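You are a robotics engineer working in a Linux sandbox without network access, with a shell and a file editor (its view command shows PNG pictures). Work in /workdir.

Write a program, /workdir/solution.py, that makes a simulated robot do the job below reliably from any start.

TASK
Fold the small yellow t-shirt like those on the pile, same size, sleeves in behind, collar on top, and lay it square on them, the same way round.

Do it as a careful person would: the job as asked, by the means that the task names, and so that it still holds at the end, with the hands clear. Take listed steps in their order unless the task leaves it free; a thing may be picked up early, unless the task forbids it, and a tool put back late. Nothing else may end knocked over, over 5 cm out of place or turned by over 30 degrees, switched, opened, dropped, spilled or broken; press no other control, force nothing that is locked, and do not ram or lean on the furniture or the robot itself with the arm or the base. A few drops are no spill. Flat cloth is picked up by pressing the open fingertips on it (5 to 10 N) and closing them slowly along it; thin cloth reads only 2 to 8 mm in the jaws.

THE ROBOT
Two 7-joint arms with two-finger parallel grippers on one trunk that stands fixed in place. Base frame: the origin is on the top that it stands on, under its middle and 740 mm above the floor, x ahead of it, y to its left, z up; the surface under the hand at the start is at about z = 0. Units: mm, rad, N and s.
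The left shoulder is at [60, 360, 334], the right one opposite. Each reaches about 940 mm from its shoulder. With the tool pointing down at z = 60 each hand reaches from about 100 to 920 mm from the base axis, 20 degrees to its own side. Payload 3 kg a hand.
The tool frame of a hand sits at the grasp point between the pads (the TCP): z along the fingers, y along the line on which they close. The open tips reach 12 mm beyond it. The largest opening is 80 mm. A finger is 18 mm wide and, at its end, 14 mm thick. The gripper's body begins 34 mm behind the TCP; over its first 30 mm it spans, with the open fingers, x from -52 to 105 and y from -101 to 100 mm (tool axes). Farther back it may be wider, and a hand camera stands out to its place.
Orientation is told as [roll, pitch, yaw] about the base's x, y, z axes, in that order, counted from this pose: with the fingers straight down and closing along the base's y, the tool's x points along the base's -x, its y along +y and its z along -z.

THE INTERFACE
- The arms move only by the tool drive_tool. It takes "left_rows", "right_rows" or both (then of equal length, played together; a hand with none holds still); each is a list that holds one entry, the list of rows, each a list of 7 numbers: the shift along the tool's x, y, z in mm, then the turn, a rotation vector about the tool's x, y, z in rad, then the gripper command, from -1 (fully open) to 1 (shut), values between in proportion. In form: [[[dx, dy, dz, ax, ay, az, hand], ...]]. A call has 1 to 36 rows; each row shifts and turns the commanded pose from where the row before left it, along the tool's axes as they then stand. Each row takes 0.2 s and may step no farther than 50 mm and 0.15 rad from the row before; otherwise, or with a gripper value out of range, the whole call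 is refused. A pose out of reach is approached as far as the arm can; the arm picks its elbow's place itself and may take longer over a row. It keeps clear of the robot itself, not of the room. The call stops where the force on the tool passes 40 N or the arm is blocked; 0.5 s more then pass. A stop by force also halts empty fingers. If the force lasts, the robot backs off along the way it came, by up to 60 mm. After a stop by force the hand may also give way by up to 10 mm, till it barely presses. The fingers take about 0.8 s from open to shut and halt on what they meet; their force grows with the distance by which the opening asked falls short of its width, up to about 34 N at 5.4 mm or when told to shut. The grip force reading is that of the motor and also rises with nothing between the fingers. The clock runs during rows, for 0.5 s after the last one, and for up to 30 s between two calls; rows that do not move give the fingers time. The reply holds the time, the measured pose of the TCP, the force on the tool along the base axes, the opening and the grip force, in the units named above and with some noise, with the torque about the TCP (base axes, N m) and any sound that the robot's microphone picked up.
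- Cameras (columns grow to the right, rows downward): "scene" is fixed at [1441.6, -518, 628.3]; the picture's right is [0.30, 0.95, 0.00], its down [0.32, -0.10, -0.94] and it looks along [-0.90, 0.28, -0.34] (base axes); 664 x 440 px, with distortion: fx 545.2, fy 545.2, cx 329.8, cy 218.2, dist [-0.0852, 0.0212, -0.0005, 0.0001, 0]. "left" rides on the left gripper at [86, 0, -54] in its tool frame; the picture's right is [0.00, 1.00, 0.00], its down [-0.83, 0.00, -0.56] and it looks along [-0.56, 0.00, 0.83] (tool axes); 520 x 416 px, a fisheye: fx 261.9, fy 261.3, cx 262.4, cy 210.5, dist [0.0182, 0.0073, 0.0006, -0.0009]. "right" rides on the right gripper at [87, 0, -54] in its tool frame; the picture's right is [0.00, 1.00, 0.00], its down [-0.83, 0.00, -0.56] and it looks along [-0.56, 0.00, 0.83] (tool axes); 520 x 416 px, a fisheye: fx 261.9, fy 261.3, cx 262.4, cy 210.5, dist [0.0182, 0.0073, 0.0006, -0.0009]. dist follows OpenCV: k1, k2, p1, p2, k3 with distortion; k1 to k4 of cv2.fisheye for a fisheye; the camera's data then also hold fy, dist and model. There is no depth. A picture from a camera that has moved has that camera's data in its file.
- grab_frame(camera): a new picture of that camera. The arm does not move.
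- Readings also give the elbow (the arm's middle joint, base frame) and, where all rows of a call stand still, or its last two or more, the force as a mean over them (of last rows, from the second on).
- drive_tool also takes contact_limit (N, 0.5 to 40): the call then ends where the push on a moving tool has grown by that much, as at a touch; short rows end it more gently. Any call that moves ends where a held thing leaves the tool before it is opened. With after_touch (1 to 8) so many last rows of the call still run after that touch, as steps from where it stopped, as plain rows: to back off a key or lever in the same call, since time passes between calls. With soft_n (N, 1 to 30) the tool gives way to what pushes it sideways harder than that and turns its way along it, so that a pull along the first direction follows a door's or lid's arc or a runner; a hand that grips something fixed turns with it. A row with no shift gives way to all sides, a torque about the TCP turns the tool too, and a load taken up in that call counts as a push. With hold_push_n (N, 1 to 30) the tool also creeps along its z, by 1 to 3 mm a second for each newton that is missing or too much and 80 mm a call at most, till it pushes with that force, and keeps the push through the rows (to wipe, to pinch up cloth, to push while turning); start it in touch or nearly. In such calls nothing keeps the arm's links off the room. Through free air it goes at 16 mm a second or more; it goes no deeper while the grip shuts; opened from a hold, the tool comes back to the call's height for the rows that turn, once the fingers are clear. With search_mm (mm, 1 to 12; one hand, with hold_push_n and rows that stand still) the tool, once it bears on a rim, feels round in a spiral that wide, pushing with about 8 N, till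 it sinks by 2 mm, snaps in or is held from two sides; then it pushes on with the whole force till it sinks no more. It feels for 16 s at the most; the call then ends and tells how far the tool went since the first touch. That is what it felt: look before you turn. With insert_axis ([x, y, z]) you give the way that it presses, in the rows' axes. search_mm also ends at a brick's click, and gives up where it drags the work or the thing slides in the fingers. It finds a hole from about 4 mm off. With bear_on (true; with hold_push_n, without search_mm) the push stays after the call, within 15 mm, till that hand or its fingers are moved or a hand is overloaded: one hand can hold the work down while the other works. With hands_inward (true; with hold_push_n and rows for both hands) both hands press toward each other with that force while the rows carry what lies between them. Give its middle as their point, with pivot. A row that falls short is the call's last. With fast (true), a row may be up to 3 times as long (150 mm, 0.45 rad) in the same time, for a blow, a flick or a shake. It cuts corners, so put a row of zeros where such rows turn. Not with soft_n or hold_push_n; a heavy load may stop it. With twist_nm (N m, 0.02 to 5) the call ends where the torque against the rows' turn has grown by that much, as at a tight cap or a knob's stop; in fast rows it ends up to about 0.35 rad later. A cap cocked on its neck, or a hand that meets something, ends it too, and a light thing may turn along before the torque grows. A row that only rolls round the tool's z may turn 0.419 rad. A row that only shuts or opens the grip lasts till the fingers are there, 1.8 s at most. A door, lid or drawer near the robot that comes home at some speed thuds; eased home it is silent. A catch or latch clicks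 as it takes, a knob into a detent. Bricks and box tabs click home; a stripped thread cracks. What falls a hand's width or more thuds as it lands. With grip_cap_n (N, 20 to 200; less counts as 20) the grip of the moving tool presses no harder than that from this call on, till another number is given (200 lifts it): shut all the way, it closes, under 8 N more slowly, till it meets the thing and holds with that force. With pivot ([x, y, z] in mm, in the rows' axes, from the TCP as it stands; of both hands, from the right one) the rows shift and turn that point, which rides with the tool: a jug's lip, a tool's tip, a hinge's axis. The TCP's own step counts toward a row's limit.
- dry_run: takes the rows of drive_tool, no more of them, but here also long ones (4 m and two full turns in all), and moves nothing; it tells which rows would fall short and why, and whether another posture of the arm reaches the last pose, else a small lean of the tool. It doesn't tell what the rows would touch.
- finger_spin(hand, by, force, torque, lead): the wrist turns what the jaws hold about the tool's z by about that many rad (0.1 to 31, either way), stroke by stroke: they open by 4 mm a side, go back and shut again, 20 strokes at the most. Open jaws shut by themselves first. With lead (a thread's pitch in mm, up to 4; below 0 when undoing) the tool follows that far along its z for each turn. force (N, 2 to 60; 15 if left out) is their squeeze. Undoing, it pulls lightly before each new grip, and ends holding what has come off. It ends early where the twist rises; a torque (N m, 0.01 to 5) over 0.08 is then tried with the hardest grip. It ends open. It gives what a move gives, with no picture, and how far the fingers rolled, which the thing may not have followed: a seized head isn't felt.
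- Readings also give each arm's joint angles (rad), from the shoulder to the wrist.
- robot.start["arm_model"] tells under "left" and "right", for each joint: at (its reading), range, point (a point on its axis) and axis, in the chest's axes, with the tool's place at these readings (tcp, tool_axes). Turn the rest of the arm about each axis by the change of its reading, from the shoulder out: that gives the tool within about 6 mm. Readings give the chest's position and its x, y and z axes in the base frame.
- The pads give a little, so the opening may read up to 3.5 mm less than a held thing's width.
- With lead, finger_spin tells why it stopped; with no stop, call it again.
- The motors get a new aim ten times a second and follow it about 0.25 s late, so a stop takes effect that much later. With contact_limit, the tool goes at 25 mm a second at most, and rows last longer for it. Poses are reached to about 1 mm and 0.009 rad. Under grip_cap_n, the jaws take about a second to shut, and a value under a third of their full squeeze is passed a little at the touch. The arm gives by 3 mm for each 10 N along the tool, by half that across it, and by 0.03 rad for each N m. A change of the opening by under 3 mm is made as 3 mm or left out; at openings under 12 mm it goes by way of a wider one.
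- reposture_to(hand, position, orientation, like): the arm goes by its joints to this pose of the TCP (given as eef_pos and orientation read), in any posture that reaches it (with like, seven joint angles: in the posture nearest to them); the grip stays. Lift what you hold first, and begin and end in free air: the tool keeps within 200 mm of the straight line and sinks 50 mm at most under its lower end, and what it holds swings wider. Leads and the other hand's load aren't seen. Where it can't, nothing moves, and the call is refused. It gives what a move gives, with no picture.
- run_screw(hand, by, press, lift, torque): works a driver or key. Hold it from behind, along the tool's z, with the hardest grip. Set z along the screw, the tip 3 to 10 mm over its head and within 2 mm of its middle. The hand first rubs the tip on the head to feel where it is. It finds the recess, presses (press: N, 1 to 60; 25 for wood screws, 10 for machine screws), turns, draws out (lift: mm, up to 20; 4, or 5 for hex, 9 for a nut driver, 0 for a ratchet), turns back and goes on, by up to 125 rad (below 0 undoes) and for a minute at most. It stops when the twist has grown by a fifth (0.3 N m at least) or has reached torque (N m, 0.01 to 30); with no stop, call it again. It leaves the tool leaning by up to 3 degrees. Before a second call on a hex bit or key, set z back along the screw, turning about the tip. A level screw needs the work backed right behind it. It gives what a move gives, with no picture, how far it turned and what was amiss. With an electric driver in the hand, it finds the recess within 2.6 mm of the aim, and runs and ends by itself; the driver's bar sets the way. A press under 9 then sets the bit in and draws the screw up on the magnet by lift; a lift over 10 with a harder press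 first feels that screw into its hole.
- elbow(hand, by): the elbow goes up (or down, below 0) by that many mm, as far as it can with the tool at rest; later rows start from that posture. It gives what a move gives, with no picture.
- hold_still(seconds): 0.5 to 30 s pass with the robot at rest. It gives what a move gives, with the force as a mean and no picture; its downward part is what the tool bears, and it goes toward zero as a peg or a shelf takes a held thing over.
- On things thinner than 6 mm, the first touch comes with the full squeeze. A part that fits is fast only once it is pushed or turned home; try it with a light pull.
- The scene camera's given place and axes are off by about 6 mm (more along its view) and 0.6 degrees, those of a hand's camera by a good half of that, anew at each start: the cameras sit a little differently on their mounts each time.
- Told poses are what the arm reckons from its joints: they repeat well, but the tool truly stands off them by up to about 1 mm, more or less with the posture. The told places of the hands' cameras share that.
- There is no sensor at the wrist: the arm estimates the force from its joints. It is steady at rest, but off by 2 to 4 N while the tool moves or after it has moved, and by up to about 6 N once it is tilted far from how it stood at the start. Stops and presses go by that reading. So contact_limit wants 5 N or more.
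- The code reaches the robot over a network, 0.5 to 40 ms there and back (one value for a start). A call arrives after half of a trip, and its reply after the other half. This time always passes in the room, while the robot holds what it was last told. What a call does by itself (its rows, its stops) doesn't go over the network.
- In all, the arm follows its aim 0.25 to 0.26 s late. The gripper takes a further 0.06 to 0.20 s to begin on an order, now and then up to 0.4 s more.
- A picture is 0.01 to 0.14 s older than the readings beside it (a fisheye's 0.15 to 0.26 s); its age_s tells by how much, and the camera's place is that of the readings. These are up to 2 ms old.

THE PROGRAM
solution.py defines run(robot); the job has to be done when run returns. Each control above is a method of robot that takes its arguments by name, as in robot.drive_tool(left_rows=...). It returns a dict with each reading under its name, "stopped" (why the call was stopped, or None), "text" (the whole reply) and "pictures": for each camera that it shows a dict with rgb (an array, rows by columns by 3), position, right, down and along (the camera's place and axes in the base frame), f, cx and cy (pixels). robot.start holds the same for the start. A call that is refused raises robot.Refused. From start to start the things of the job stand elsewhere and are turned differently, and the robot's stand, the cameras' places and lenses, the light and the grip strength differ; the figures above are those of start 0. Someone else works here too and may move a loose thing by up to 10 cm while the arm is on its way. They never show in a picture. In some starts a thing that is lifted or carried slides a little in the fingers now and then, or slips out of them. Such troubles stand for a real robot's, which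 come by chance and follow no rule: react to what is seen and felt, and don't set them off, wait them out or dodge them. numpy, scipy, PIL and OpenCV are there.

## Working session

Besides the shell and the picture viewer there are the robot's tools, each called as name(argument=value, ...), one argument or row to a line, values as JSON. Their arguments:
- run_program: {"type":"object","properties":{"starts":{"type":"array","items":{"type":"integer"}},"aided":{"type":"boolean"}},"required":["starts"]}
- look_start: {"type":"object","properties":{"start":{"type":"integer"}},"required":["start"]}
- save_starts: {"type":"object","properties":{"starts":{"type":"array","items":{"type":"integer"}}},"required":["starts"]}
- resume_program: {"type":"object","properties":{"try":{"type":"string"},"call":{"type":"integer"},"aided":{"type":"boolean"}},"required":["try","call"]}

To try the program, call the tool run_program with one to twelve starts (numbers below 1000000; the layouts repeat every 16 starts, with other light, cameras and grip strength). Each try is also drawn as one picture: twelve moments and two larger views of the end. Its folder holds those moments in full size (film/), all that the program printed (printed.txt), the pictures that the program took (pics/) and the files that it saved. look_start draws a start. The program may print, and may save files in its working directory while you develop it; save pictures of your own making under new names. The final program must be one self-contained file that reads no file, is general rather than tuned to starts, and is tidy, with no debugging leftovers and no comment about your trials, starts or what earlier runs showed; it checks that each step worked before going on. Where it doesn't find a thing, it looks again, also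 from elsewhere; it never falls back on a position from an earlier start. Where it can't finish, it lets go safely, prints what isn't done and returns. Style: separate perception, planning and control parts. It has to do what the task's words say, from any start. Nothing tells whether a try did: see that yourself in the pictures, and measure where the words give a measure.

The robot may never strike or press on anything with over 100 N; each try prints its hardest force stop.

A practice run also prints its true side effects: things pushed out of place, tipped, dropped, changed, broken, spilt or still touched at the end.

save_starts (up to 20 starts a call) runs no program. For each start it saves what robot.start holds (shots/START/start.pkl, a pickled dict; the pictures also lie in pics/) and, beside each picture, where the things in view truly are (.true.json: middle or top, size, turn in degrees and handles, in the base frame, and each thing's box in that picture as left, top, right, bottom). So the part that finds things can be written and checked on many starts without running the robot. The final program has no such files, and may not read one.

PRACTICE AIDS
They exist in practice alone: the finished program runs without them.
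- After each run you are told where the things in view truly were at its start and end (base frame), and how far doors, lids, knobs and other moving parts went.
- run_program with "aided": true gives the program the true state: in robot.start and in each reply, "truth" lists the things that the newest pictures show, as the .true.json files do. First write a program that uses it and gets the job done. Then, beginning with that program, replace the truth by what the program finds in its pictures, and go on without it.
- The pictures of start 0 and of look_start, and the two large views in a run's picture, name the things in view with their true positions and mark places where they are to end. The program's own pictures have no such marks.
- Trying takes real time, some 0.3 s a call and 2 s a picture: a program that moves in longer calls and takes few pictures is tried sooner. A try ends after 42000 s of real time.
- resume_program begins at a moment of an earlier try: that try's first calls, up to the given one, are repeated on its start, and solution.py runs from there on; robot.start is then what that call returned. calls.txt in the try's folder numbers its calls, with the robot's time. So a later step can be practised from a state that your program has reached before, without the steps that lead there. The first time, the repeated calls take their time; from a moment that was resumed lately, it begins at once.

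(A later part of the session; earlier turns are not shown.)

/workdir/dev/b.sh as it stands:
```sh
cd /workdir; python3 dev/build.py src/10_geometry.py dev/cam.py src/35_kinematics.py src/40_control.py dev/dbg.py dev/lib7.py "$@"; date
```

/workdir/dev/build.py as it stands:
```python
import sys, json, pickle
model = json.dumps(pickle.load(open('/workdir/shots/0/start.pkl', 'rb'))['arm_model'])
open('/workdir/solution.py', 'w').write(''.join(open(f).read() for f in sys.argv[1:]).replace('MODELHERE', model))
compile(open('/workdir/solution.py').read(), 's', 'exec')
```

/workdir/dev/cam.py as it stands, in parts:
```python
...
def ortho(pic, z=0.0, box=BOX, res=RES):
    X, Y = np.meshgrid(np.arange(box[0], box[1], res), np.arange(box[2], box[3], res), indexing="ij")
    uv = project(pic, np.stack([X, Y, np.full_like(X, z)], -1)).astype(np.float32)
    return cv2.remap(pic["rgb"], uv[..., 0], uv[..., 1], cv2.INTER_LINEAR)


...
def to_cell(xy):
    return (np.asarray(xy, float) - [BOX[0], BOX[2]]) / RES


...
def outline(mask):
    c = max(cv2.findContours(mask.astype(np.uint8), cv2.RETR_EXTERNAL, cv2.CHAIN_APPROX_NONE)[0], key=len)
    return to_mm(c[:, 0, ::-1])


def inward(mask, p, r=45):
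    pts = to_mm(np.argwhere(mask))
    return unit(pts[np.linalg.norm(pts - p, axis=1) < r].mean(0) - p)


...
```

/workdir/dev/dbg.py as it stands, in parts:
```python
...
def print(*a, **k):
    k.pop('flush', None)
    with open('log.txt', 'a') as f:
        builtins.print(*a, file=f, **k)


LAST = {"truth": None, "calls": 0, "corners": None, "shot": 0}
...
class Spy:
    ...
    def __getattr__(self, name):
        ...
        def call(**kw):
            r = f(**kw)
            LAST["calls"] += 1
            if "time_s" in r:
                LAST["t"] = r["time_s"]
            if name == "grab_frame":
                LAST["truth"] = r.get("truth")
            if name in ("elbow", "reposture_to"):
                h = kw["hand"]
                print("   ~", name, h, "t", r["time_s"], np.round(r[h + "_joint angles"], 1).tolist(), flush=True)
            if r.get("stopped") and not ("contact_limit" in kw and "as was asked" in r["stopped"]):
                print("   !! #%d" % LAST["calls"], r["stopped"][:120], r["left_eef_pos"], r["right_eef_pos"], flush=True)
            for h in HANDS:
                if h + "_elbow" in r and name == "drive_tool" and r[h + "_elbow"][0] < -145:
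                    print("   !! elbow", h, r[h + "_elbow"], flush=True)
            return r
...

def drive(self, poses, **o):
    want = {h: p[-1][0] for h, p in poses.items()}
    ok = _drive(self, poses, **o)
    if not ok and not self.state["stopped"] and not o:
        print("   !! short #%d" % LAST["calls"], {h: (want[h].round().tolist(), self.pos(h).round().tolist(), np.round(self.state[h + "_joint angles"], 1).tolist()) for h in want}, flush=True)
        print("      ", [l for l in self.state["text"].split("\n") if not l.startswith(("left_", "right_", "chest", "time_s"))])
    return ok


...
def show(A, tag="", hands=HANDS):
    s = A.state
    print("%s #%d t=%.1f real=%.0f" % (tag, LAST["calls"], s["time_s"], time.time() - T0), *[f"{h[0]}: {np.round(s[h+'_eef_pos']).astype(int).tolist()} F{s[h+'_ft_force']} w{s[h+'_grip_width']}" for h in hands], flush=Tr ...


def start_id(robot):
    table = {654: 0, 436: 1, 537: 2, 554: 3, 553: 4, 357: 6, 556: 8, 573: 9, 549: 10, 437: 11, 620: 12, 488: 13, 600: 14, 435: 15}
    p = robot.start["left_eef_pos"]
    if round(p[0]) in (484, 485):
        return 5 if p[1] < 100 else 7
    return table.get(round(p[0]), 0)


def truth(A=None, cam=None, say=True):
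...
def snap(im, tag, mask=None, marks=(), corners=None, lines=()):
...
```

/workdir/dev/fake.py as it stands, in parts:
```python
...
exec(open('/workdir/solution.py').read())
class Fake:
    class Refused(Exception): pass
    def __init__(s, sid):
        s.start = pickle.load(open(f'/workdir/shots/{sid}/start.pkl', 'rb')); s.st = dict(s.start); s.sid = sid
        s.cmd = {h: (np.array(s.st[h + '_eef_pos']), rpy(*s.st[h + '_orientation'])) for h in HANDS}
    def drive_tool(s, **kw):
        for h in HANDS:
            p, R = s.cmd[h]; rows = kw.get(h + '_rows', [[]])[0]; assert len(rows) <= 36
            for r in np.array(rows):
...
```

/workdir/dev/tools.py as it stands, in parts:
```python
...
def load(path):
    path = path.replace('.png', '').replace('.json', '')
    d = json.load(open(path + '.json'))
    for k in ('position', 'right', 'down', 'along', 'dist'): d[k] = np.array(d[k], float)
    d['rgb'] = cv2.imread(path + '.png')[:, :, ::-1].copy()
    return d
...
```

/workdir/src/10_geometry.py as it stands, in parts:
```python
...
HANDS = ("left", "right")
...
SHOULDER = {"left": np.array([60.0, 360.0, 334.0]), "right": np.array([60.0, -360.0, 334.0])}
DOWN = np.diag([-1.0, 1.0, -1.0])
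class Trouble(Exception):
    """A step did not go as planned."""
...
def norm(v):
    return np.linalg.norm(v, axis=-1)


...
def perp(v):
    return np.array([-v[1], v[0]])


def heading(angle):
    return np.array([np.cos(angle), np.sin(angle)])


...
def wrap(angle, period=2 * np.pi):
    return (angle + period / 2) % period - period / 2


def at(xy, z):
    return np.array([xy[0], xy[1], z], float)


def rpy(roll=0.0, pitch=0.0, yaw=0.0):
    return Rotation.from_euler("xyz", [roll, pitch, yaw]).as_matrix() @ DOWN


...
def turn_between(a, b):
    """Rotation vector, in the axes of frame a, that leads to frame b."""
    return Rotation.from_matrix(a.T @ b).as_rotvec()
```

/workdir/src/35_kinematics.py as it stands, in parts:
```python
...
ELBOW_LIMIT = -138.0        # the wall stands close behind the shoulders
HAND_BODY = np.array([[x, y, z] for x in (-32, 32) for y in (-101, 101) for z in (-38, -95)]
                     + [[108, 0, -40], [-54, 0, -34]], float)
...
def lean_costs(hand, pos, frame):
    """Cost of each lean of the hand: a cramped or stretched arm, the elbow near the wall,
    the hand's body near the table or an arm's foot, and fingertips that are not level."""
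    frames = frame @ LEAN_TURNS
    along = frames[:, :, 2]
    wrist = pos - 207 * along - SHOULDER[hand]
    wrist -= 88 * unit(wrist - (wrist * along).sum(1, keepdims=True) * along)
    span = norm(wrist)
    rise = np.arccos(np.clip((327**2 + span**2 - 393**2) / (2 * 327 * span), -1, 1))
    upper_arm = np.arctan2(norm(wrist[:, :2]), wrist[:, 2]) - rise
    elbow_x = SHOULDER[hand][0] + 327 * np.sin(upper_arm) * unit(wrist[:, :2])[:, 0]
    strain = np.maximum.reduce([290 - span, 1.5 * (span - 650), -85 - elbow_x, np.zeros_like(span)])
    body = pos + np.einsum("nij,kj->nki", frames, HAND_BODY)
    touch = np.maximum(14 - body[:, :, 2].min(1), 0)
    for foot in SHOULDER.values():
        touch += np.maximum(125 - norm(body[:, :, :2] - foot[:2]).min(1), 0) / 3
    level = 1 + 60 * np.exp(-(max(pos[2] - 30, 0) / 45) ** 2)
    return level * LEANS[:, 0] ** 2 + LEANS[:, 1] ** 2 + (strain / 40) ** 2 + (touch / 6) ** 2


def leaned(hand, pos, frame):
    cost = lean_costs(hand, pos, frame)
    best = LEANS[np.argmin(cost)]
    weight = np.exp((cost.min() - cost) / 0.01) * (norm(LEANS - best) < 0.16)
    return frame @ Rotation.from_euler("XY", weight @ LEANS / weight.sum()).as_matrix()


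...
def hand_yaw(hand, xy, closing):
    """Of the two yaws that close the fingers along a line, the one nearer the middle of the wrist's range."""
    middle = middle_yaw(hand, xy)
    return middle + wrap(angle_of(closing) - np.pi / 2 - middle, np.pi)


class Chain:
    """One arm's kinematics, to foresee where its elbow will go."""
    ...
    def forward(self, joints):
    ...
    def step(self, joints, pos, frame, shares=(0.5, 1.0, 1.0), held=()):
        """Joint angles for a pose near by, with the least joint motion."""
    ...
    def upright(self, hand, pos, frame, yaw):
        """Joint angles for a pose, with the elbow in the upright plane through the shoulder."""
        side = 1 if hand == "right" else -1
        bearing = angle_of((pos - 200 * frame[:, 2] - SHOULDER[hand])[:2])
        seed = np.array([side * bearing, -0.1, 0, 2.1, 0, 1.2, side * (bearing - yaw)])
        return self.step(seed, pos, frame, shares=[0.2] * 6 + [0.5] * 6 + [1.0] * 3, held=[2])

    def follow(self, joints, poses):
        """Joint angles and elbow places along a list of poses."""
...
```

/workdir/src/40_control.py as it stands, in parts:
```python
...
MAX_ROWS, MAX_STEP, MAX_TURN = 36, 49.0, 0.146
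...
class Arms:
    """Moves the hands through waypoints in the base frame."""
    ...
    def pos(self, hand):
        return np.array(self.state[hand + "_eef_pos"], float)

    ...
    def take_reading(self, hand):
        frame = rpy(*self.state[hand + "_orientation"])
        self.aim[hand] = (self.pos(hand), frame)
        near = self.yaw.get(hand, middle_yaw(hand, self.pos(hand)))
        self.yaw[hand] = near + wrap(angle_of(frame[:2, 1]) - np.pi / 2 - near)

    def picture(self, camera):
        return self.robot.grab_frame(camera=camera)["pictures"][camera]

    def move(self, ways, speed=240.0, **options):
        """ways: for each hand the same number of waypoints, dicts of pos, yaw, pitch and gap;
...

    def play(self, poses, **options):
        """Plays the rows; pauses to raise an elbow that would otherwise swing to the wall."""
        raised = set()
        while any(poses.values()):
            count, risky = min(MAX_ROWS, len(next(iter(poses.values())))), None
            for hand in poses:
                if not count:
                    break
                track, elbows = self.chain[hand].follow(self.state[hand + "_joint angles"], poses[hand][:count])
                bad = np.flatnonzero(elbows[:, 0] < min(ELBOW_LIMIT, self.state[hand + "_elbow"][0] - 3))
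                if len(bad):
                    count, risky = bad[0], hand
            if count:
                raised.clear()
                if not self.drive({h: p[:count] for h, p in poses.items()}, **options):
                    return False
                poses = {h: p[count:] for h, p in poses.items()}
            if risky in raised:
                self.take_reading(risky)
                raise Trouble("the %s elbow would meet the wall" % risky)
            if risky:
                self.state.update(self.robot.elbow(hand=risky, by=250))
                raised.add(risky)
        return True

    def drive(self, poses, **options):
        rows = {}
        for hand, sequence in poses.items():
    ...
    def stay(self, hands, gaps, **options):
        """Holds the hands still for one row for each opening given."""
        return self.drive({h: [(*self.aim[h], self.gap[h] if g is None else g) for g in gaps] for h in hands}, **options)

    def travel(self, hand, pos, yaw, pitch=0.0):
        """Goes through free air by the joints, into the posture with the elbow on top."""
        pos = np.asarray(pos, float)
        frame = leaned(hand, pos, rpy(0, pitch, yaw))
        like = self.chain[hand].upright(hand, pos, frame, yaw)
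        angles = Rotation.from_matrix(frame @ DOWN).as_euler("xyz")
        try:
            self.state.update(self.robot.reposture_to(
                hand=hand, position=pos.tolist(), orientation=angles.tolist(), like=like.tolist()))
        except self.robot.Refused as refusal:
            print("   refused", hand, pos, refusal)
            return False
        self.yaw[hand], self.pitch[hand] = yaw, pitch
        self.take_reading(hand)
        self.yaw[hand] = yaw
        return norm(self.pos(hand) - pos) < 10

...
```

View /workdir/tmp/a.png

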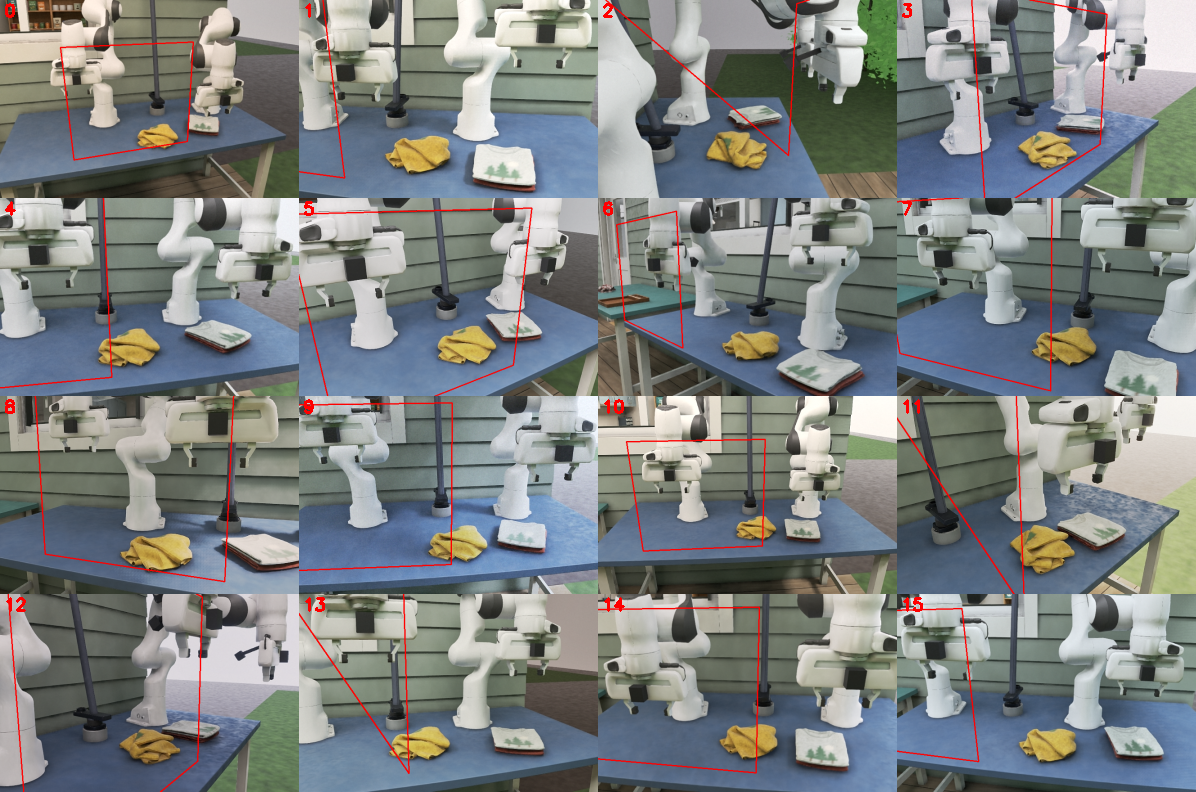

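```bash
cd /workdir; cat > dev/coll.py <<'EOF'
def balls(C, hand, q):
    p, f, pts, ax = C.forward(np.array(q))
    S = SHOULDER[hand]
    def foot(i, j):   # point on axis i nearest to axis j
        A = np.array([ax[i], -ax[j]]).T; t = np.linalg.lstsq(A, pts[j] - pts[i], rcond=None)[0]; return pts[i] + t[0] * ax[i]
    up = foot(2, 3); el = foot(3, 2); fo = foot(4, 3); wr = foot(4, 5); j7 = foot(6, 5)
    out = []
    def seg(a, b, r, n, name): out.extend((a + (b - a) * t, r, name) for t in np.linspace(0, 1, n))
    seg(S * [1, 1, 0], S, 72, 7, 'base'); seg(S - 60 * ax[1], S + 60 * ax[1], 62, 3, 'shoulder'); seg(S, up, 62, 7, 'upper')
    seg(el - 45 * ax[3], el + 45 * ax[3], 60, 3, 'elbow'); seg(fo, wr, 60, 9, 'fore'); seg(wr - 20 * ax[5], wr + 70 * ax[5], 50, 2, 'wrist'); seg(wr, j7, 50, 2, 'wrist')
    seg(j7 - 35 * f[:, 2], p - 125 * f[:, 2], 48, 4, 'link7')
    seg(p - 68 * f[:, 2] - 72 * f[:, 1], p - 68 * f[:, 2] + 72 * f[:, 1], 34, 5, 'hand'); seg(p - 60 * f[:, 2] + 85 * f[:, 0], p - 60 * f[:, 2], 24, 3, 'cam'); seg(p, p - 30 * f[:, 2], 15, 2, 'finger')
    return np.array([o[0] for o in out]), np.array([o[1] for o in out]), [o[2] for o in out]
def clearance(chain, ql, qr):
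    a, ra, na = balls(chain['left'], 'left', ql); b, rb, nb = balls(chain['right'], 'right', qr)
    d = norm(a[:, None] - b[None]) - ra[:, None] - rb[None]; i, j = np.unravel_index(d.argmin(), d.shape)
    res = [(d[i, j], 'L' + na[i] + '-R' + nb[j])]
    for P, r, n, t in ((a, ra, na, 'L'), (b, rb, nb, 'R')):
        m = np.array([k in ('wrist', 'link7', 'hand', 'cam', 'finger') for k in n]); o = np.array([k in ('base', 'shoulder') for k in n])
        d = norm(P[m][:, None] - P[o][None]) - r[m][:, None] - r[o][None]; res.append((d.min(), t + 'own'))
        res.append(((norm(P[:, :2] - [-15, 0]) - r - np.where(P[:, 2] < 150, 45, 20)).min(), t + 'pole'))
    return min(res)
EOF
cat > tmp/t.py <<'EOF'
import pickle
exec(open('/workdir/src/10_geometry.py').read());exec(open('/workdir/src/35_kinematics.py').read());exec(open('/workdir/dev/coll.py').read())
s=pickle.load(open('/workdir/shots/0/start.pkl','rb'))
ch={h:Chain(s['arm_model'][h],np.array([0,0,334.])) for h in HANDS}
for n,l,r in [('A blocked',[0.64,-0.26,0.42,2.81,0.08,1.2,-0.7],[0.68,0.04,0.52,2.81,-0.29,1.01,-0.13]),('A2 blocked',[0.66,-0.26,0.44,2.82,0.08,1.22,-0.67],[0.71,0.05,0.54,2.81,-0.27,1.03,-0.08]),
 ('B blocked',[1.4,0.6,-0.7,1.9,0.5,0.8,0.6],[2.4,-0.1,-1.5,2.8,-0.1,0.9,0]),('C ok',[0.49,-0.07,0.23,2.53,0.03,0.68,-0.87],[0.5,-0.06,0.23,2.53,0.02,0.68,-0.86]),('C limit',[1.69,-0.1,-0.96,2.52,-0.12,0.68,-0.75],[0.5,-0.05,0.24,2.51,0.02,0.68,-0.85]),
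 ('D ok',[0.98,0.19,0.47,2.35,-0.15,0.63,-0.84],[-0.56,-0.04,-0.57,2.96,0.19,1.02,-2.75]),('E blocked',[2.9,-1.4,-1.6,1.8,-1.4,1.5,-1.4],[0.6,-0.3,0.3,2.8,0.1,1.2,0.6])]:
    print(n,clearance(ch,l,r))
for h,p,y in [('left',(430,-340,16),-1.57),('left',(450,-300,16),-1.57),('left',(450,-250,16),-1.57),('left',(550,-150,520),-1.57),('left',(550,-100,520),-1.57),('left',(500,-150,520),-1.57),('left',(380,-250,420),0),('right',(215,-480,30),1.57),('right',(180,-480,70),1.57),('left',(330,-290,16),0),('left',(330,-290,16),-3.14)]:
    p=np.array(p,float);f=leaned(h,p,rpy(0,0,y));q=ch[h].upright(h,p,f,y);print(h,p,y,'lean',turn_between(rpy(0,0,y),f).round(2),'cost',lean_costs(h,p,rpy(0,0,y)).min().round(2),q.round(2),norm(ch[h].forward(q)[0]-p).round())
EOF
python3 tmp/t.py
```

```text
A blocked (np.float64(5.835101670572428), 'Llink7-Rlink7')
A2 blocked (np.float64(3.3940168622089004), 'Llink7-Rlink7')
B blocked (np.float64(38.82955457165633), 'Lfore-Rlink7')
C ok (np.float64(18.321178825578457), 'Lwrist-Rwrist')
C limit (np.float64(2.5011577822382094), 'Lwrist-Rwrist')
D ok (np.float64(51.68743280026828), 'Lpole')
E blocked (np.float64(61.082350547145836), 'Lwrist-Rlink7')
left [ 430. -340.   16.] -1.57 lean [-0.   -0.35  0.  ] cost 0.35 [ 1.08  1.1   0.    1.26  0.35  0.5  -0.78] 0.0
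left [ 450. -300.   16.] -1.57 lean [-0.   -0.25  0.  ] cost 0.06 [ 1.03  1.04  0.    1.35  0.25  0.55 -0.74] 0.0
left [ 450. -250.   16.] -1.57 lean [-0.   -0.04  0.  ] cost 0.0 [ 1.    0.97  0.    1.42  0.03  0.72 -0.59] 0.0
left [ 550. -150.  520.] -1.57 lean [-0.27 -0.26  0.04] cost 0.15 [ 0.81  0.26  0.    1.36 -0.01  1.14 -0.8 ] 0.0
left [ 550. -100.  520.] -1.57 lean [-0.18 -0.17  0.02] cost 0.06 [ 0.75  0.22  0.    1.37  0.01  1.3  -0.83] 0.0
left [ 500. -150.  520.] -1.57 lean [-0.17 -0.18  0.02] cost 0.06 [ 0.86  0.23  0.    1.36 -0.01  1.3  -0.72] 0.0
left [ 380. -250.  420.] 0 lean [ 0.1  -0.04 -0.  ] cost 0.01 [1.09 0.35 0.   1.4  0.01 1.29 1.09] 0.0
right [ 215. -480.   30.] 1.57 lean [-0.1  -0.5   0.02] cost 4.16 [-0.74  0.13  0.    2.99  0.63  0.52 -2.91] 0.0
right [ 180. -480.   70.] 1.57 lean [-0.08 -0.8   0.03] cost 2.26 [-1.05  0.06  0.    2.93  0.39  0.94 -2.95] 0.0
left [ 330. -290.   16.] 0 lean [0. 0. 0.] cost 0.0 [ 1.18  0.92  0.    1.5  -0.    0.71  1.18] 0.0
left [ 330. -290.   16.] -3.14 lean [0. 0. 0.] cost 0.0 [ 1.18  0.92  0.    1.5  -0.    0.71 -1.96] 0.0
```

```bash
cd /workdir; cat > dev/lib7.py <<'EOF'


def W(pos=None, **k):
    if pos is not None:
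        k["pos"] = np.array(pos, float)
    return k


PARK = {"left": (400, 330, 380), "right": (380, -660, 380)}


def go(A, h, pos, yaw, pitch=0.0):
    if not A.travel(h, pos, yaw, pitch):
        print("   travel failed, moving")
        A.move({h: [W(pos, yaw=yaw, pitch=pitch)]})


def view(A, h, y, tag, x=380, z=420):
    go(A, h, (x, y, z), 0, 0.3)
    A.stay([h], [A.gap[h]])
    im = ortho(A.picture(h), 4)
    m = shirt_mask(im)
    LAST["T"] = truth()
    snap(im, tag, m, corners=LAST["T"])
    return m


def pinch(A, grabs, width=44):
    """grabs: hand -> (point, yaw)"""
    for h, (p, yaw) in grabs.items():
        go(A, h, at(p, 150), yaw)
    A.move({h: [W(at(p, 90), gap=width), W(at(p, 34))] for h, (p, c) in grabs.items()})
    for h, (p, c) in grabs.items():
        A.move({h: [W(at(p, 8))]}, speed=25, contact_limit=6)
    show(A, "touch", grabs)
    A.move({h: [W(A.aim[h][0] - [0, 0, 1.0]), W(gap=width / 2), W(gap=0)] for h in grabs})
    show(A, "shut", grabs)


def tip_grab(h, m, p, along, near=None):
    u = inward(m, p)
    q, c = (p + u * 10, u) if along else (p + u * 20, perp(u))
    yaw = hand_yaw(h, q, c)
    if near is not None:
        yaw = near + wrap(yaw - near, np.pi)
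    return q, yaw


def farthest(m, p):
    c = outline(m)
    return c[np.argmax(norm(c - p[:2]))]


def release(A, hands, gap=36, up=130):
    A.move({h: [W(gap=gap), W(), W(A.aim[h][0] + [0, 0, 40], speed=100), W(A.aim[h][0] + [0, 0, up])] for h in hands})


def lift_elbow(A, h):
    if abs(A.state[h + "_joint angles"][2]) > 0.3:
        A.state.update(A.robot.elbow(hand=h, by=250))
EOF
cat > dev/e11.py <<'EOF'


def trail(A, y0, yaw):
    p = A.pos("right")
    A.move({"right": [W(at(p, 250)), W((380, y0 - 80, 600), yaw=yaw)]})
    lift_elbow(A, "right")
    A.move({"right": [W(), W((380, y0 - 520, 170))]}, speed=200)


def run(robot):
    sid = start_id(robot)
    A = Arms(Spy(robot))
    var = [8, 3, 15, 6, 0, 2].index(sid)
    along = var % 2
    edge = 460 if sid in (6, 15) else 497
    y0 = 45 if sid in (6, 15) else 0
    go(A, "left", PARK["left"], 0)
    m = view(A, "right", 0, "start")
    c = outline(m)
    pinch(A, {"right": tip_grab("right", m, c[np.argmin(c[:, 0])], 0)})
    trail(A, y0, 0)
    release(A, ["right"], 50, 60)
    m = view(A, "right", y0 - 250, "trail1")
    p1 = farthest(m, np.array([380, y0 - 520]))
    pinch(A, {"right": tip_grab("right", m, p1, along, 0 if along else 1.57)})
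    trail(A, y0, A.yaw["right"] - (0 if along else 2.8))
    m = view(A, "left", y0 - 120, "trail2")
    p2 = farthest(m, A.pos("right"))
    L = norm(at(p2, 0) - A.pos("right")) - 20
    print("L", L)
    pinch(A, {"left": tip_grab("left", m, p2, 0)})
    D = min(L, 460)
    x = edge - 10
    A.move({"left": [W(at(A.pos("left"), 150)), W((x, y0 + 20, 450), yaw=-1.57), W(), W((x, y0 + 10, 380)), W((200, y0 - 70, 110))],
            "right": [W(), W((x, y0 + 20 - D, 430)), W(), W((x, y0 + 10 - D, 360)), W((250, y0 - 50 - D, 90))]}, speed=200)
    show(A, "diag")
    ends = A.pos("left")[:2], A.pos("right")[:2]
    release(A, ["left"], 50, 80)
    m = view(A, "left", y0 - 200, "diag", x=400)
    c = outline(m)
    apex = c[np.argmax(c[:, 0] - 0.3 * c[:, 1])]
    T = LAST["T"]
    k = np.argmin(norm(T[:4] - A.pos("right")))
    print("right holds", "H1 H2 S1 S2".split()[k], norm(T[k] - A.pos("right")).round(), "apex", apex, norm(T[:, :2] - apex).round())
    q = apex + 10 * inward(m, apex)
    pinch(A, {"left": (q, -1.57)})
    D = 325
    yl, yr = y0 - 150, y0 - 150 - D
    yaw_r = -0.5 if along else -1.2
    A.move({"left": [W(at(q, 150)), W((440, yl, 530))], "right": [W(A.pos("right") + [40, 0, 40]), W((440, yr, 440), yaw=yaw_r)]})
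    show(A, "side"); truth(A, "scene")
    for i in range(3):
        yr -= 8
        A.move({"right": [W((440, yr, 440))]})
        show(A, "stretch")
    A.picture("left")
    yr += 16
    D = yl - yr
    skew = np.radians(8)
    u, v = heading(np.pi / 2 + skew), heading(skew)
    o = np.array([edge - 22, yr + 25]) - 155 * v
    P = lambda a, b, z: at(o + a * v + b * u, z)
    ur = (np.array([o[0] - 140, yr]) - o) @ u
    ul = ur + D
    xo = edge + 55
    A.move({"left": [W((xo, yl, 500)), W((xo, yl, 400)), W(P(-170, ul, 170))],
            "right": [W((xo, yr, 410)), W((xo, yr, 310)), W(P(-125, ur, 70))]}, speed=180)
    show(A, "turn")
    im = ortho(A.picture("left"), 4); snap(im, "turn", None, corners=truth()); A.picture("scene")
    A.move({"left": [W(P(-95, ul, 135)), W(P(35, ul, 30))], "right": [W(P(-95, ur, 55)), W(P(-50, ur, 26))]}, speed=120)
    release(A, HANDS)
    go(A, "left", PARK["left"], 0)
    m = view(A, "right", y0 - 280, "foldA", x=370)
    show(A)
EOF
python3 - <<'EOF'
s=open('/workdir/dev/fake.py').read()
s=s[:s.index('class Fake')]+'''exec(open('/workdir/dev/coll.py').read())
import builtins
class Fake:
    class Refused(Exception): pass
    def __init__(s, sid):
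        s.start = pickle.load(open(f'/workdir/shots/{sid}/start.pkl', 'rb')); s.st = dict(s.start); s.sid = sid; s.n = 0
        s.cmd = {h: (np.array(s.st[h + '_eef_pos']), rpy(*s.st[h + '_orientation'])) for h in HANDS}
        s.ch = {h: Chain(s.start['arm_model'][h], np.array([0, 0, 334.])) for h in HANDS}
        s.q = {h: np.array(s.st[h + '_joint angles']) for h in HANDS}
    def out(s, tag, worst=None):
        s.n += 1; notes = []
        for h in HANDS:
            p, R = s.cmd[h]; x, f, pts, ax = s.ch[h].forward(s.q[h])
            s.st.update({h + '_eef_pos': p.round(1).tolist(), h + '_orientation': Rotation.from_matrix(R @ DOWN).as_euler('xyz').tolist(), h + '_joint angles': s.q[h].tolist(), h + '_elbow': pts[3].round().tolist()})
            if norm(x - p) > 10: notes.append('%s SHORT %d' % (h, norm(x - p)))
            if np.minimum(s.q[h] - s.ch[h].range[:, 0], s.ch[h].range[:, 1] - s.q[h]).min() < 0.08 or abs(s.q[h][2]) > 1: notes.append('%s joints %s' % (h, s.q[h].round(2)))
        worst = worst or clearance(s.ch, s.q['left'], s.q['right'])
        if worst[0] < 45: notes.append('clear %d %s' % worst)
        if notes: builtins.print('call', s.n, tag, s.cmd['left'][0].round(), s.cmd['right'][0].round(), notes)
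        return dict(s.st)
    def drive_tool(s, **kw):
        rows = {h: np.array(kw[h + '_rows'][0]) for h in HANDS if h + '_rows' in kw}; n = len(next(iter(rows.values()))); assert n <= 36
        worst = (999, ''); big = 3 if kw.get('fast') else 1
        for i in range(n):
            for h in rows:
                p, R = s.cmd[h]; r = rows[h][i]
                assert norm(r[:3]) <= 50 * big and norm(r[3:6]) <= .15 * big
                p, R = p + R @ r[:3], R @ Rotation.from_rotvec(r[3:6]).as_matrix()
                if 'contact_limit' in kw and p[2] < 15: p[2] = 15
                s.st[h + '_grip_width'] = max(4.0, 40 * (1 - r[6])); s.cmd[h] = p, R
                s.q[h] = s.ch[h].step(s.q[h], p, R)
            worst = min(worst, clearance(s.ch, s.q['left'], s.q['right']))
        s.st['time_s'] = round(s.st['time_s'] + 0.5 + 0.2 * n, 1)
        s.st['stopped'] = 'as was asked' if 'contact_limit' in kw else None
        return s.out('drive', worst)
    def elbow(s, hand, by):
        q = s.q[hand].copy()
        for k in range(10):
            q[2] *= 0.6; q = s.ch[hand].step(q, *s.cmd[hand], held=[2])
        s.q[hand] = q; s.st['time_s'] += 1.5; s.st['stopped'] = None
        return s.out('elbow')
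    def hold_still(s, **k): return s.out('still')
    def reposture_to(s, hand, position, orientation, like):
        s.cmd[hand] = np.array(position), rpy(*orientation); s.q[hand] = np.array(like); s.st['time_s'] += 2.5; s.st['stopped'] = None
        return s.out('reposture')
    def grab_frame(s, camera):
        import glob, json
        s.n += 1
        f = glob.glob(f'/workdir/runs/00[45]_start{s.sid}/pics/*{camera}.png'); f = sorted(f)[-1]
        d = json.load(open(f[:-3] + 'json'))
        for k in ('position', 'right', 'down', 'along', 'dist'): d[k] = np.array(d[k], float)
        d['rgb'] = cv2.imread(f)[:, :, ::-1].copy()
        return {'pictures': {camera: d}, 'truth': json.load(open(f'/workdir/shots/{s.sid}/pics/000_scene.true.json'))['things']}
os.chdir('/workdir/tmp'); open('log.txt', 'w').close()
if len(sys.argv) > 2: exec(open(sys.argv[2]).read())
F = Fake(int(sys.argv[1])); run(F); builtins.print('calls', F.n, 'time', F.st['time_s'])
'''
open('/workdir/dev/fake.py','w').write(s)
EOF
cat > tmp/patch.py <<'EOF'
_sm = shirt_mask; _n = [0]
def shirt_mask(im):
    _n[0] += 1
    if _n[0] == 1: return _sm(im)
    poly = {2: [(380, -250), (300, -500), (450, -520)], 3: [(380, -130), (300, -450), (450, -450)]}.get(_n[0], [(200, -80), (470, -330), (250, -500)])
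    m = np.zeros(im.shape[:2], np.uint8); cv2.fillPoly(m, [np.array([to_cell(p)[::-1] for p in poly]).astype(np.int32)], 1); return m > 0
EOF
bash dev/b.sh dev/e11.py; for s in 8 3 15; do python3 dev/fake.py $s /workdir/tmp/patch.py; done; grep -v truth tmp/log.txt | head -40
```

```text
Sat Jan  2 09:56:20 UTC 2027
call 29 drive [200. -70. 110.] [ 250. -455.   90.] ['right joints [ 0.61  0.22 -1.25  2.81  0.62  1.15  0.05]']
call 30 drive [200. -70. 190.] [ 250. -455.   90.] ['right joints [ 0.61  0.22 -1.25  2.81  0.62  1.15  0.05]']
call 31 reposture [ 400. -200.  420.] [ 250. -455.   90.] ['right joints [ 0.61  0.22 -1.25  2.81  0.62  1.15  0.05]']
call 32 drive [ 400. -200.  420.] [ 250. -455.   90.] ['right joints [ 0.61  0.22 -1.25  2.81  0.62  1.15  0.05]']
call 34 reposture [ 460. -330.  150.] [ 250. -455.   90.] ['right joints [ 0.61  0.22 -1.25  2.81  0.62  1.15  0.05]']
call 35 drive [ 460. -330.   34.] [ 250. -455.   90.] ['right joints [ 0.61  0.22 -1.25  2.81  0.62  1.15  0.05]']
call 36 drive [ 460. -330.   15.] [ 250. -455.   90.] ['right joints [ 0.61  0.22 -1.25  2.81  0.62  1.15  0.05]']
call 37 drive [ 460. -330.   14.] [ 250. -455.   90.] ['right joints [ 0.61  0.22 -1.25  2.81  0.62  1.15  0.05]']
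call 38 drive [ 440. -150.  530.] [ 440. -475.  440.] ['right joints [ 1.75  0.83 -2.35  2.27  0.55  1.53  0.38]', 'clear 10 Llink7-Rwrist']
call 40 drive [ 440. -150.  530.] [ 440. -483.  440.] ['right joints [ 1.74  0.81 -2.35  2.26  0.54  1.53  0.37]']
call 41 drive [ 440. -150.  530.] [ 440. -491.  440.] ['right joints [ 1.72  0.8  -2.35  2.26  0.54  1.52  0.37]']
call 42 drive [ 440. -150.  530.] [ 440. -499.  440.] ['right joints [ 1.71  0.78 -2.35  2.25  0.53  1.51  0.36]']
call 44 drive [ 105. -158.  170.] [ 195. -481.   70.] ['right joints [ 1.07 -0.22 -2.07  2.87 -0.01  0.95  0.29]', 'clear 31 Lpole']
call 47 drive [ 308. -129.   30.] [ 270. -471.   26.] ['right joints [ 1.39 -0.46 -2.26  2.81 -0.19  0.66  0.58]', 'clear 43 Lpole']
calls 52 time 92.1
call 33 reposture [ 460. -330.  150.] [ 250. -455.   90.] ['clear 37 Lhand-Rwrist']
call 37 drive [ 440. -150.  530.] [ 440. -475.  440.] ['clear 29 Lhand-Rhand']
call 43 drive [ 105. -158.  170.] [ 196. -481.   70.] ['clear 30 Lpole']
call 46 drive [ 308. -129.   30.] [ 270. -471.   26.] ['clear 43 Lpole']
calls 51 time 85.4
call 7 drive [400. 330. 380.] [201. 247.  15.] ['clear 39 Rpole']
call 21 elbow [400. 330. 380.] [380. -35. 600.] ['right joints [ 0.79 -0.24  0.01  1.64  0.    1.74  2.05]']
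call 36 drive [ 460. -330.   34.] [ 250. -370.   90.] ['clear 30 Lhand-Rhand']
call 37 drive [ 460. -330.   15.] [ 250. -370.   90.] ['clear 28 Lhand-Rhand']
call 38 drive [ 460. -330.   14.] [ 250. -370.   90.] ['clear 32 Lhand-Rhand']
call 39 drive [ 440. -105.  530.] [ 440. -430.  440.] ['clear -6 Lhand-Rlink7']
call 45 drive [  68. -113.  170.] [ 158. -436.   70.] ['right joints [ 0.52  0.1  -1.24  3.    0.3   0.96  0.26]', 'clear -2 Lpole']
call 48 drive [271. -84.  30.] [ 233. -426.   26.] ['clear 11 Lpole']
calls 53 time 96.4
   ~ reposture_to left t 2.5 [0.1, -0.7, 0.0, 2.6, -0.0, 1.3, 0.1]
   ~ reposture_to right t 5.0 [0.8, -0.1, 0.0, 1.9, 0.2, 1.5, 0.7]
   ~ reposture_to right t 8.2 [1.2, 0.4, 0.0, 2.0, 1.0, 0.7, 0.2]
touch #7 t=11.8 real=0 r: [201, 247, 15] F[0.0, 0.0, 0.0] w44.0
shut #8 t=12.9 real=0 r: [201, 247, 14] F[0.0, 0.0, 0.0] w4.0
   ~ elbow right t 19.5 [0.8, -0.2, -0.0, 1.6, -0.0, 1.7, 0.8]
   ~ reposture_to right t 27.4 [0.4, -0.5, 0.0, 2.3, 0.1, 1.6, 0.4]
   ~ reposture_to right t 30.6 [0.3, -0.2, 0.0, 2.8, -0.0, 0.7, -1.3]
touch #18 t=33.8 real=0 r: [380, -270, 15] F[0.0, 0.0, 0.0] w44.0
shut #19 t=34.9 real=0 r: [380, -270, 14] F[0.0, 0.0, 0.0] w4.0
   ~ elbow right t 42.5 [0.8, -0.2, 0.0, 1.6, 0.0, 1.7, 2.0]
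   ~ reposture_to left t 48.9 [0.9, 0.1, 0.0, 1.8, 0.2, 1.5, 0.8]
L 364.61019227264376
   ~ reposture_to left t 52.1 [1.0, 0.4, 0.0, 2.0, 0.0, 0.7, -0.6]
touch #28 t=55.1 real=1 l: [380, -150, 15] F[0.0, 0.0, 0.0] w44.0
shut #29 t=56.2 real=1 l: [380, -150, 14] F[0.0, 0.0, 0.0] w4.0
diag #30 t=62.9 real=1 l: [200, -25, 110] F[0.0, 0.0, 0.0] w4.0 r: [250, -370, 90] F[0.0, 0.0, 0.0] w4.0
   ~ reposture_to left t 66.9 [0.9, 0.3, 0.0, 1.4, 0.2, 1.6, 0.9]
right holds S2 494.0 apex [ 470. -330.] [581. 592. 663. 480. 599.]
   ~ reposture_to left t 70.1 [1.0, 0.8, 0.0, 1.4, 0.0, 0.6, -0.6]
touch #37 t=73.1 real=1 l: [460, -330, 15] F[0.0, 0.0, 0.0] w44.0
shut #38 t=74.2 real=1 l: [460, -330, 14] F[0.0, 0.0, 0.0] w4.0
side #39 t=77.9 real=1 l: [440, -105, 530] F[0.0, 0.0, 0.0] w4.0 r: [440, -430, 440] F[0.0, 0.0, 0.0] w4.0
stretch #41 t=78.6 real=1 l: [440, -105, 530] F[0.0, 0.0, 0.0] w4.0 r: [440, -438, 440] F[0.0, 0.0, 0.0] w4.0
stretch #42 t=79.3 real=1 l: [440, -105, 530] F[0.0, 0.0, 0.0] w4.0 r: [440, -446, 440] F[0.0, 0.0, 0.0] w4.0
stretch #43 t=80.0 real=1 l: [440, -105, 530] F[0.0, 0.0, 0.0] w4.0 r: [440, -454, 440] F[0.0, 0.0, 0.0] w4.0
turn #45 t=85.3 real=1 l: [68, -112, 170] F[0.0, 0.0, 0.0] w4.0 r: [158, -436, 70] F[0.0, 0.0, 0.0] w4.0
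   ~ reposture_to left t 93.2 [0.1, -0.7, 0.0, 2.6, -0.0, 1.3, 0.1]
   ~ reposture_to right t 95.7 [0.3, -0.5, 0.0, 2.3, 0.1, 1.6, 0.3]
 #53 t=96.4 real=1 l: [400, 330, 380] F[0.0, 0.0, 0.0] w36.0 r: [370, -235, 420] F[0.0, 0.0, 0.0] w36.0
```

```bash
cd /workdir; python3 - <<'EOF'
s=open('src/40_control.py').read()
i=s.index('    def play(self'); j=s.index('    def drive(self')
s=s[:i]+'''    def play(self, poses, **options):
        """Plays the rows; pauses to set an elbow upright that would swing out or back to the wall."""
        upright = set()
        while any(poses.values()):
            count, risky = min(MAX_ROWS, len(next(iter(poses.values())))), None
            for hand in poses:
                if not count:
                    break
                track, elbows = self.chain[hand].follow(self.state[hand + "_joint angles"], poses[hand][:count])
                bad = np.flatnonzero((elbows[:, 0] < min(ELBOW_LIMIT, self.state[hand + "_elbow"][0] - 3))
                                     | (np.abs(track[:, 2]) > SWIVEL_LIMIT))
                if len(bad):
                    count, risky = bad[0], hand
            if count:
                upright.clear()
                if not self.drive({h: p[:count] for h, p in poses.items()}, **options):
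                    return False
                poses = {h: p[count:] for h, p in poses.items()}
            if risky in upright:
                self.take_reading(risky)
                raise Trouble("the %s elbow would meet the wall" % risky)
            if risky:
                self.straighten(risky)
                upright.add(risky)
        return True

'''+s[j:]
i=s.index('    def travel(self')
s=s[:i]+'''    def reposture(self, hand, pos, frame, yaw):
        like = self.chain[hand].upright(hand, pos, frame, yaw)
        angles = Rotation.from_matrix(frame @ DOWN).as_euler("xyz")
        try:
            self.state.update(self.robot.reposture_to(
                hand=hand, position=pos.tolist(), orientation=angles.tolist(), like=like.tolist()))
        except self.robot.Refused as refusal:
            print("   refused", hand, pos, refusal)
            return False
        return norm(self.pos(hand) - pos) < 10

    def travel(self, hand, pos, yaw, pitch=0.0):
        """Goes through free air by the joints, into the posture with the elbow on top."""
        pos = np.asarray(pos, float)
        frame = leaned(hand, pos, rpy(0, pitch, yaw))
        if not self.reposture(hand, pos, frame, yaw):
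            self.take_reading(hand)
            return False
        self.aim[hand], self.yaw[hand], self.pitch[hand] = (pos, frame), yaw, pitch
        return True

    def straighten(self, hand):
        """Brings the elbow back on top while the hand keeps its place."""
        pos, frame = self.aim[hand]
        if pos[2] < 60 or not self.reposture(hand, pos, frame, self.yaw[hand]):
            self.state.update(self.robot.elbow(hand=hand, by=250))
'''
open('src/40_control.py','w').write(s)
s=open('src/35_kinematics.py').read()
s=s.replace('HAND_BODY = ','SWIVEL_LIMIT = 1.0\nPOSTS = [(SHOULDER["left"][:2], 125), (SHOULDER["right"][:2], 125), (np.array([-15.0, 0.0]), 75)]\nHAND_BODY = ',1)
s=s.replace('''    for foot in SHOULDER.values():
        touch += np.maximum(125 - norm(body[:, :, :2] - foot[:2]).min(1), 0) / 3
''','''    for post, clearance in POSTS:
        touch += np.maximum(clearance - norm(body[:, :, :2] - post).min(1), 0) / 3
''')
open('src/35_kinematics.py','w').write(s)
s=open('dev/e11.py').read()
s=s.replace('W(at(p, 250)), W((380, y0 - 80, 600), yaw=yaw)]})\n    lift_elbow(A, "right")','W(at(p, 110)), W((380, min(p[1], y0 + 60), 330), yaw=(yaw + A.yaw["right"]) / 2), W((380, y0 - 80, 600), yaw=yaw)]})')
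s=s.replace('A.move({"left": [W(at(q, 150)), W((440, yl, 530))], "right": [W(A.pos("right") + [40, 0, 40]), W((440, yr, 440), yaw=yaw_r)]})','A.move({"left": [W(at(q, 60)), W((430, yl - 80, 180)), W((440, yl, 530))], "right": [W(), W((290, yr - 20, 130)), W((440, yr, 440), yaw=yaw_r)]})')
s=s.replace('yl, yr = y0 - 150, y0 - 150 - D','yl, yr = -150, -150 - D').replace('W(P(-170, ul, 170))','W(P(-150, ul, 190))').replace('y0 - 280, "foldA"','-280, "foldA"')
s=s.replace('(0 if along else 2.8)','(0 if along else 2.6)').replace('D = min(L, 460)','D = np.clip(L, 420, 460)')
open('dev/e11.py','w').write(s)
s=open('dev/lib7.py').read()
s=s.replace('(400, 330, 380)','(400, 480, 380)')
open('dev/lib7.py','w').write(s)
s=open('dev/dbg.py').read()
s=s.replace('if name in ("elbow", "reposture_to"):','if name == "elbow":')
open('dev/dbg.py','w').write(s)
EOF
bash dev/b.sh dev/e11.py; for s in 8 3 15 6 0 2; do python3 dev/fake.py $s /workdir/tmp/patch.py; done
```

```text
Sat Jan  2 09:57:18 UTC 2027
call 43 drive [ 124. -155.  190.] [ 196. -481.   70.] ['clear 43 Lpole']
calls 51 time 89.0
call 33 reposture [ 460. -330.  150.] [ 250. -470.   90.] ['clear 44 Lhand-Rwrist']
call 43 drive [ 124. -155.  190.] [ 196. -481.   70.] ['clear 43 Lpole']
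calls 51 time 86.4
call 7 drive [400. 480. 380.] [201. 247.  15.] ['clear 35 Lshoulder-Rwrist']
call 9 drive [400. 480. 380.] [380. -35. 600.] ['clear 25 Lshoulder-Rwrist']
call 45 drive [  87. -155.  190.] [ 159. -481.   70.] ['clear 18 Lpole']
call 48 drive [ 271. -129.   30.] [ 233. -471.   26.] ['clear 28 Lpole']
calls 53 time 93.4
call 6 drive [400. 480. 380.] [178. 190.  34.] ['clear 39 Lshoulder-Rwrist']
call 9 drive [400. 480. 380.] [380. -35. 600.] ['clear 42 Lshoulder-Rwrist']
call 35 reposture [ 460. -330.  150.] [ 250. -425.   90.] ['clear 18 Llink7-Rwrist']
call 36 drive [ 460. -330.   34.] [ 250. -425.   90.] ['clear 27 Llink7-Rwrist']
call 39 drive [ 440. -150.  530.] [ 440. -475.  440.] ['clear 34 Lhand-Rhand']
call 45 drive [  87. -155.  190.] [ 159. -481.   70.] ['clear 18 Lpole']
call 48 drive [ 271. -129.   30.] [ 233. -471.   26.] ['clear 28 Lpole']
calls 53 time 90.6
call 45 drive [ 124. -155.  190.] [ 196. -481.   70.] ['clear 43 Lpole']
calls 53 time 91.6
call 6 drive [400. 480. 380.] [174.  -9.  34.] ['clear 39 Rpole']
call 7 drive [400. 480. 380.] [174.  -9.  15.] ['clear 39 Rpole']
call 8 drive [400. 480. 380.] [174.  -9.  14.] ['clear 39 Rpole']
call 9 drive [400. 480. 380.] [380. -80. 600.] ['clear 41 Rpole']
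call 35 reposture [ 460. -330.  150.] [ 250. -470.   90.] ['clear 44 Lhand-Rwrist']
call 45 drive [ 124. -155.  190.] [ 196. -481.   70.] ['clear 43 Lpole']
calls 53 time 88.8
```

```bash
cd /workdir; sed -i 's/yl, yr = -150, -150 - D/yl, yr = -162, -162 - D/; s/W((250, y0 - 50 - D, 90))/W((250, y0 - 75 - D, 90))/; s/W((200, y0 - 70, 110))/W((200, y0 - 85, 110))/' dev/e11.py; bash dev/b.sh dev/e11.py
```

```text
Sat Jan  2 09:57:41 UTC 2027
```

run_program(
  starts=[8,3,15,6,0,2],
  aided=true,
)

```text
start 8: the program ran to its end; ended at 117 s after 51 calls; force stops 0; side effects: none; picture: runs/014_start8/film.png
truly, at the start (base frame, mm): small yellow t-shirt middle [351.0, -195.0, 22.0], its own corners (two of the hem, then the upper outer ends) [[405.0, -182.0, 3.0], [346.0, -200.0, 2.0], [331.0, -128.0, 1.0], [372.0, -316.0, 2.0]], the middle of its top edge [300.0, -220.0, 2.0], 22% lying open; folded white t-shirt middle [258.0, 98.0, 31.0], turned 123.0 degrees; folded red t-shirt middle [246.0, 103.0, 10.0], turned 121.0 degrees
truly, at the end (base frame, mm): small yellow t-shirt middle [389.0, -478.0, 22.0], its own corners (two of the hem, then the upper outer ends) [[451.0, -515.0, 17.0], [233.0, -537.0, 3.0], [474.0, -519.0, 44.0], [308.0, -431.0, 3.0]], the middle of its top edge [526.0, -529.0, 1.0], 24% lying open

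start 3: the program ran to its end; ended at 107 s after 51 calls; force stops 0; side effects: none; picture: runs/014_start3/film.png
truly, at the start (base frame, mm): small yellow t-shirt middle [318.0, -200.0, 22.0], its own corners (two of the hem, then the upper outer ends) [[361.0, -164.0, 3.0], [315.0, -206.0, 2.0], [271.0, -148.0, 1.0], [389.0, -300.0, 2.0]], the middle of its top edge [282.0, -245.0, 2.0], 22% lying open; folded white t-shirt middle [261.0, 118.0, 31.0], turned 115.0 degrees
truly, at the end (base frame, mm): small yellow t-shirt middle [413.0, -494.0, 3.0], its own corners (two of the hem, then the upper outer ends) [[368.0, -474.0, 1.0], [255.0, -470.0, 29.0], [400.0, -544.0, 1.0], [531.0, -539.0, -114.0]], the middle of its top edge [539.0, -450.0, -41.0], 32% lying open

start 15: the program ran to its end; ended at 97 s after 51 calls; force stops 0; side effects: none; picture: runs/014_start15/film.png
truly, at the start (base frame, mm): small yellow t-shirt middle [297.0, 238.0, 22.0], its own corners (two of the hem, then the upper outer ends) [[352.0, 239.0, 3.0], [291.0, 234.0, 2.0], [291.0, 308.0, 1.0], [291.0, 115.0, 2.0]], the middle of its top edge [241.0, 224.0, 2.0], 22% lying open; folded white t-shirt middle [238.0, 542.0, 31.0], turned 98.0 degrees; folded red t-shirt middle [224.0, 543.0, 10.0], turned 95.0 degrees
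truly, at the end (base frame, mm): small yellow t-shirt middle [272.0, -314.0, 9.0], its own corners (two of the hem, then the upper outer ends) [[290.0, -279.0, 9.0], [227.0, -466.0, 2.0], [360.0, -491.0, 5.0], [365.0, -163.0, 13.0]], the middle of its top edge [422.0, -258.0, 2.0], 56% lying open; folded white t-shirt middle [238.0, 542.0, 31.0], turned 98.0 degrees; folded red t-shirt middle [224.0, 543.0, 10.0], turned 95.0 degrees

start 6: the program ran to its end; ended at 103 s after 54 calls; force stops 0; side effects: none; picture: runs/014_start6/film.png
truly, at the start (base frame, mm): small yellow t-shirt middle [280.0, 208.0, 22.0], its own corners (two of the hem, then the upper outer ends) [[330.0, 232.0, 3.0], [276.0, 202.0, 2.0], [247.0, 270.0, 1.0], [326.0, 94.0, 2.0]], the middle of its top edge [235.0, 172.0, 2.0], 22% lying open; folded white t-shirt middle [299.0, 481.0, 31.0], turned 85.0 degrees; folded red t-shirt middle [289.0, 494.0, 10.0], turned 82.0 degrees
truly, at the end (base frame, mm): small yellow t-shirt middle [357.0, -489.0, 19.0], its own corners (two of the hem, then the upper outer ends) [[412.0, -501.0, 50.0], [213.0, -481.0, 36.0], [391.0, -502.0, 24.0], [367.0, -409.0, 10.0]], the middle of its top edge [449.0, -504.0, 2.0], 24% lying open; folded white t-shirt middle [299.0, 481.0, 31.0], turned 85.0 degrees; folded red t-shirt middle [289.0, 494.0, 10.0], turned 82.0 degrees

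start 0: the program ran to its end; ended at 110 s after 51 calls; force stops 0; side effects: none; picture: runs/014_start0/film.png
truly, at the start (base frame, mm): small yellow t-shirt middle [346.0, -113.0, 22.0], its own corners (two of the hem, then the upper outer ends) [[400.0, -99.0, 3.0], [341.0, -118.0, 2.0], [326.0, -46.0, 1.0], [368.0, -234.0, 2.0]], the middle of its top edge [295.0, -138.0, 2.0], 22% lying open
truly, at the end (base frame, mm): small yellow t-shirt middle [389.0, -477.0, 19.0], its own corners (two of the hem, then the upper outer ends) [[430.0, -440.0, 55.0], [264.0, -487.0, 28.0], [399.0, -455.0, 4.0], [514.0, -547.0, 1.0]], the middle of its top edge [379.0, -453.0, 2.0], 28% lying open

start 2: the program ran to its end; ended at 111 s after 53 calls; force stops 0; side effects: none; picture: runs/014_start2/film.png
truly, at the start (base frame, mm): small yellow t-shirt middle [268.0, 20.0, 22.0], its own corners (two of the hem, then the upper outer ends) [[315.0, 50.0, 3.0], [265.0, 14.0, 2.0], [227.0, 77.0, 1.0], [327.0, -88.0, 2.0]], the middle of its top edge [227.0, -21.0, 2.0], 22% lying open; folded white t-shirt middle [343.0, 318.0, 31.0], turned 113.0 degrees; folded red t-shirt middle [331.0, 321.0, 10.0], turned 111.0 degrees
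truly, at the end (base frame, mm): small yellow t-shirt middle [276.0, -317.0, 8.0], its own corners (two of the hem, then the upper outer ends) [[308.0, -559.0, 2.0], [273.0, -485.0, 16.0], [318.0, -145.0, 16.0], [470.0, -276.0, 3.0]], the middle of its top edge [257.0, -134.0, 2.0], 55% lying open; folded white t-shirt middle [343.0, 318.0, 31.0], turned 113.0 degrees; folded red t-shirt middle [331.0, 321.0, 10.0], turned 111.0 degrees
```

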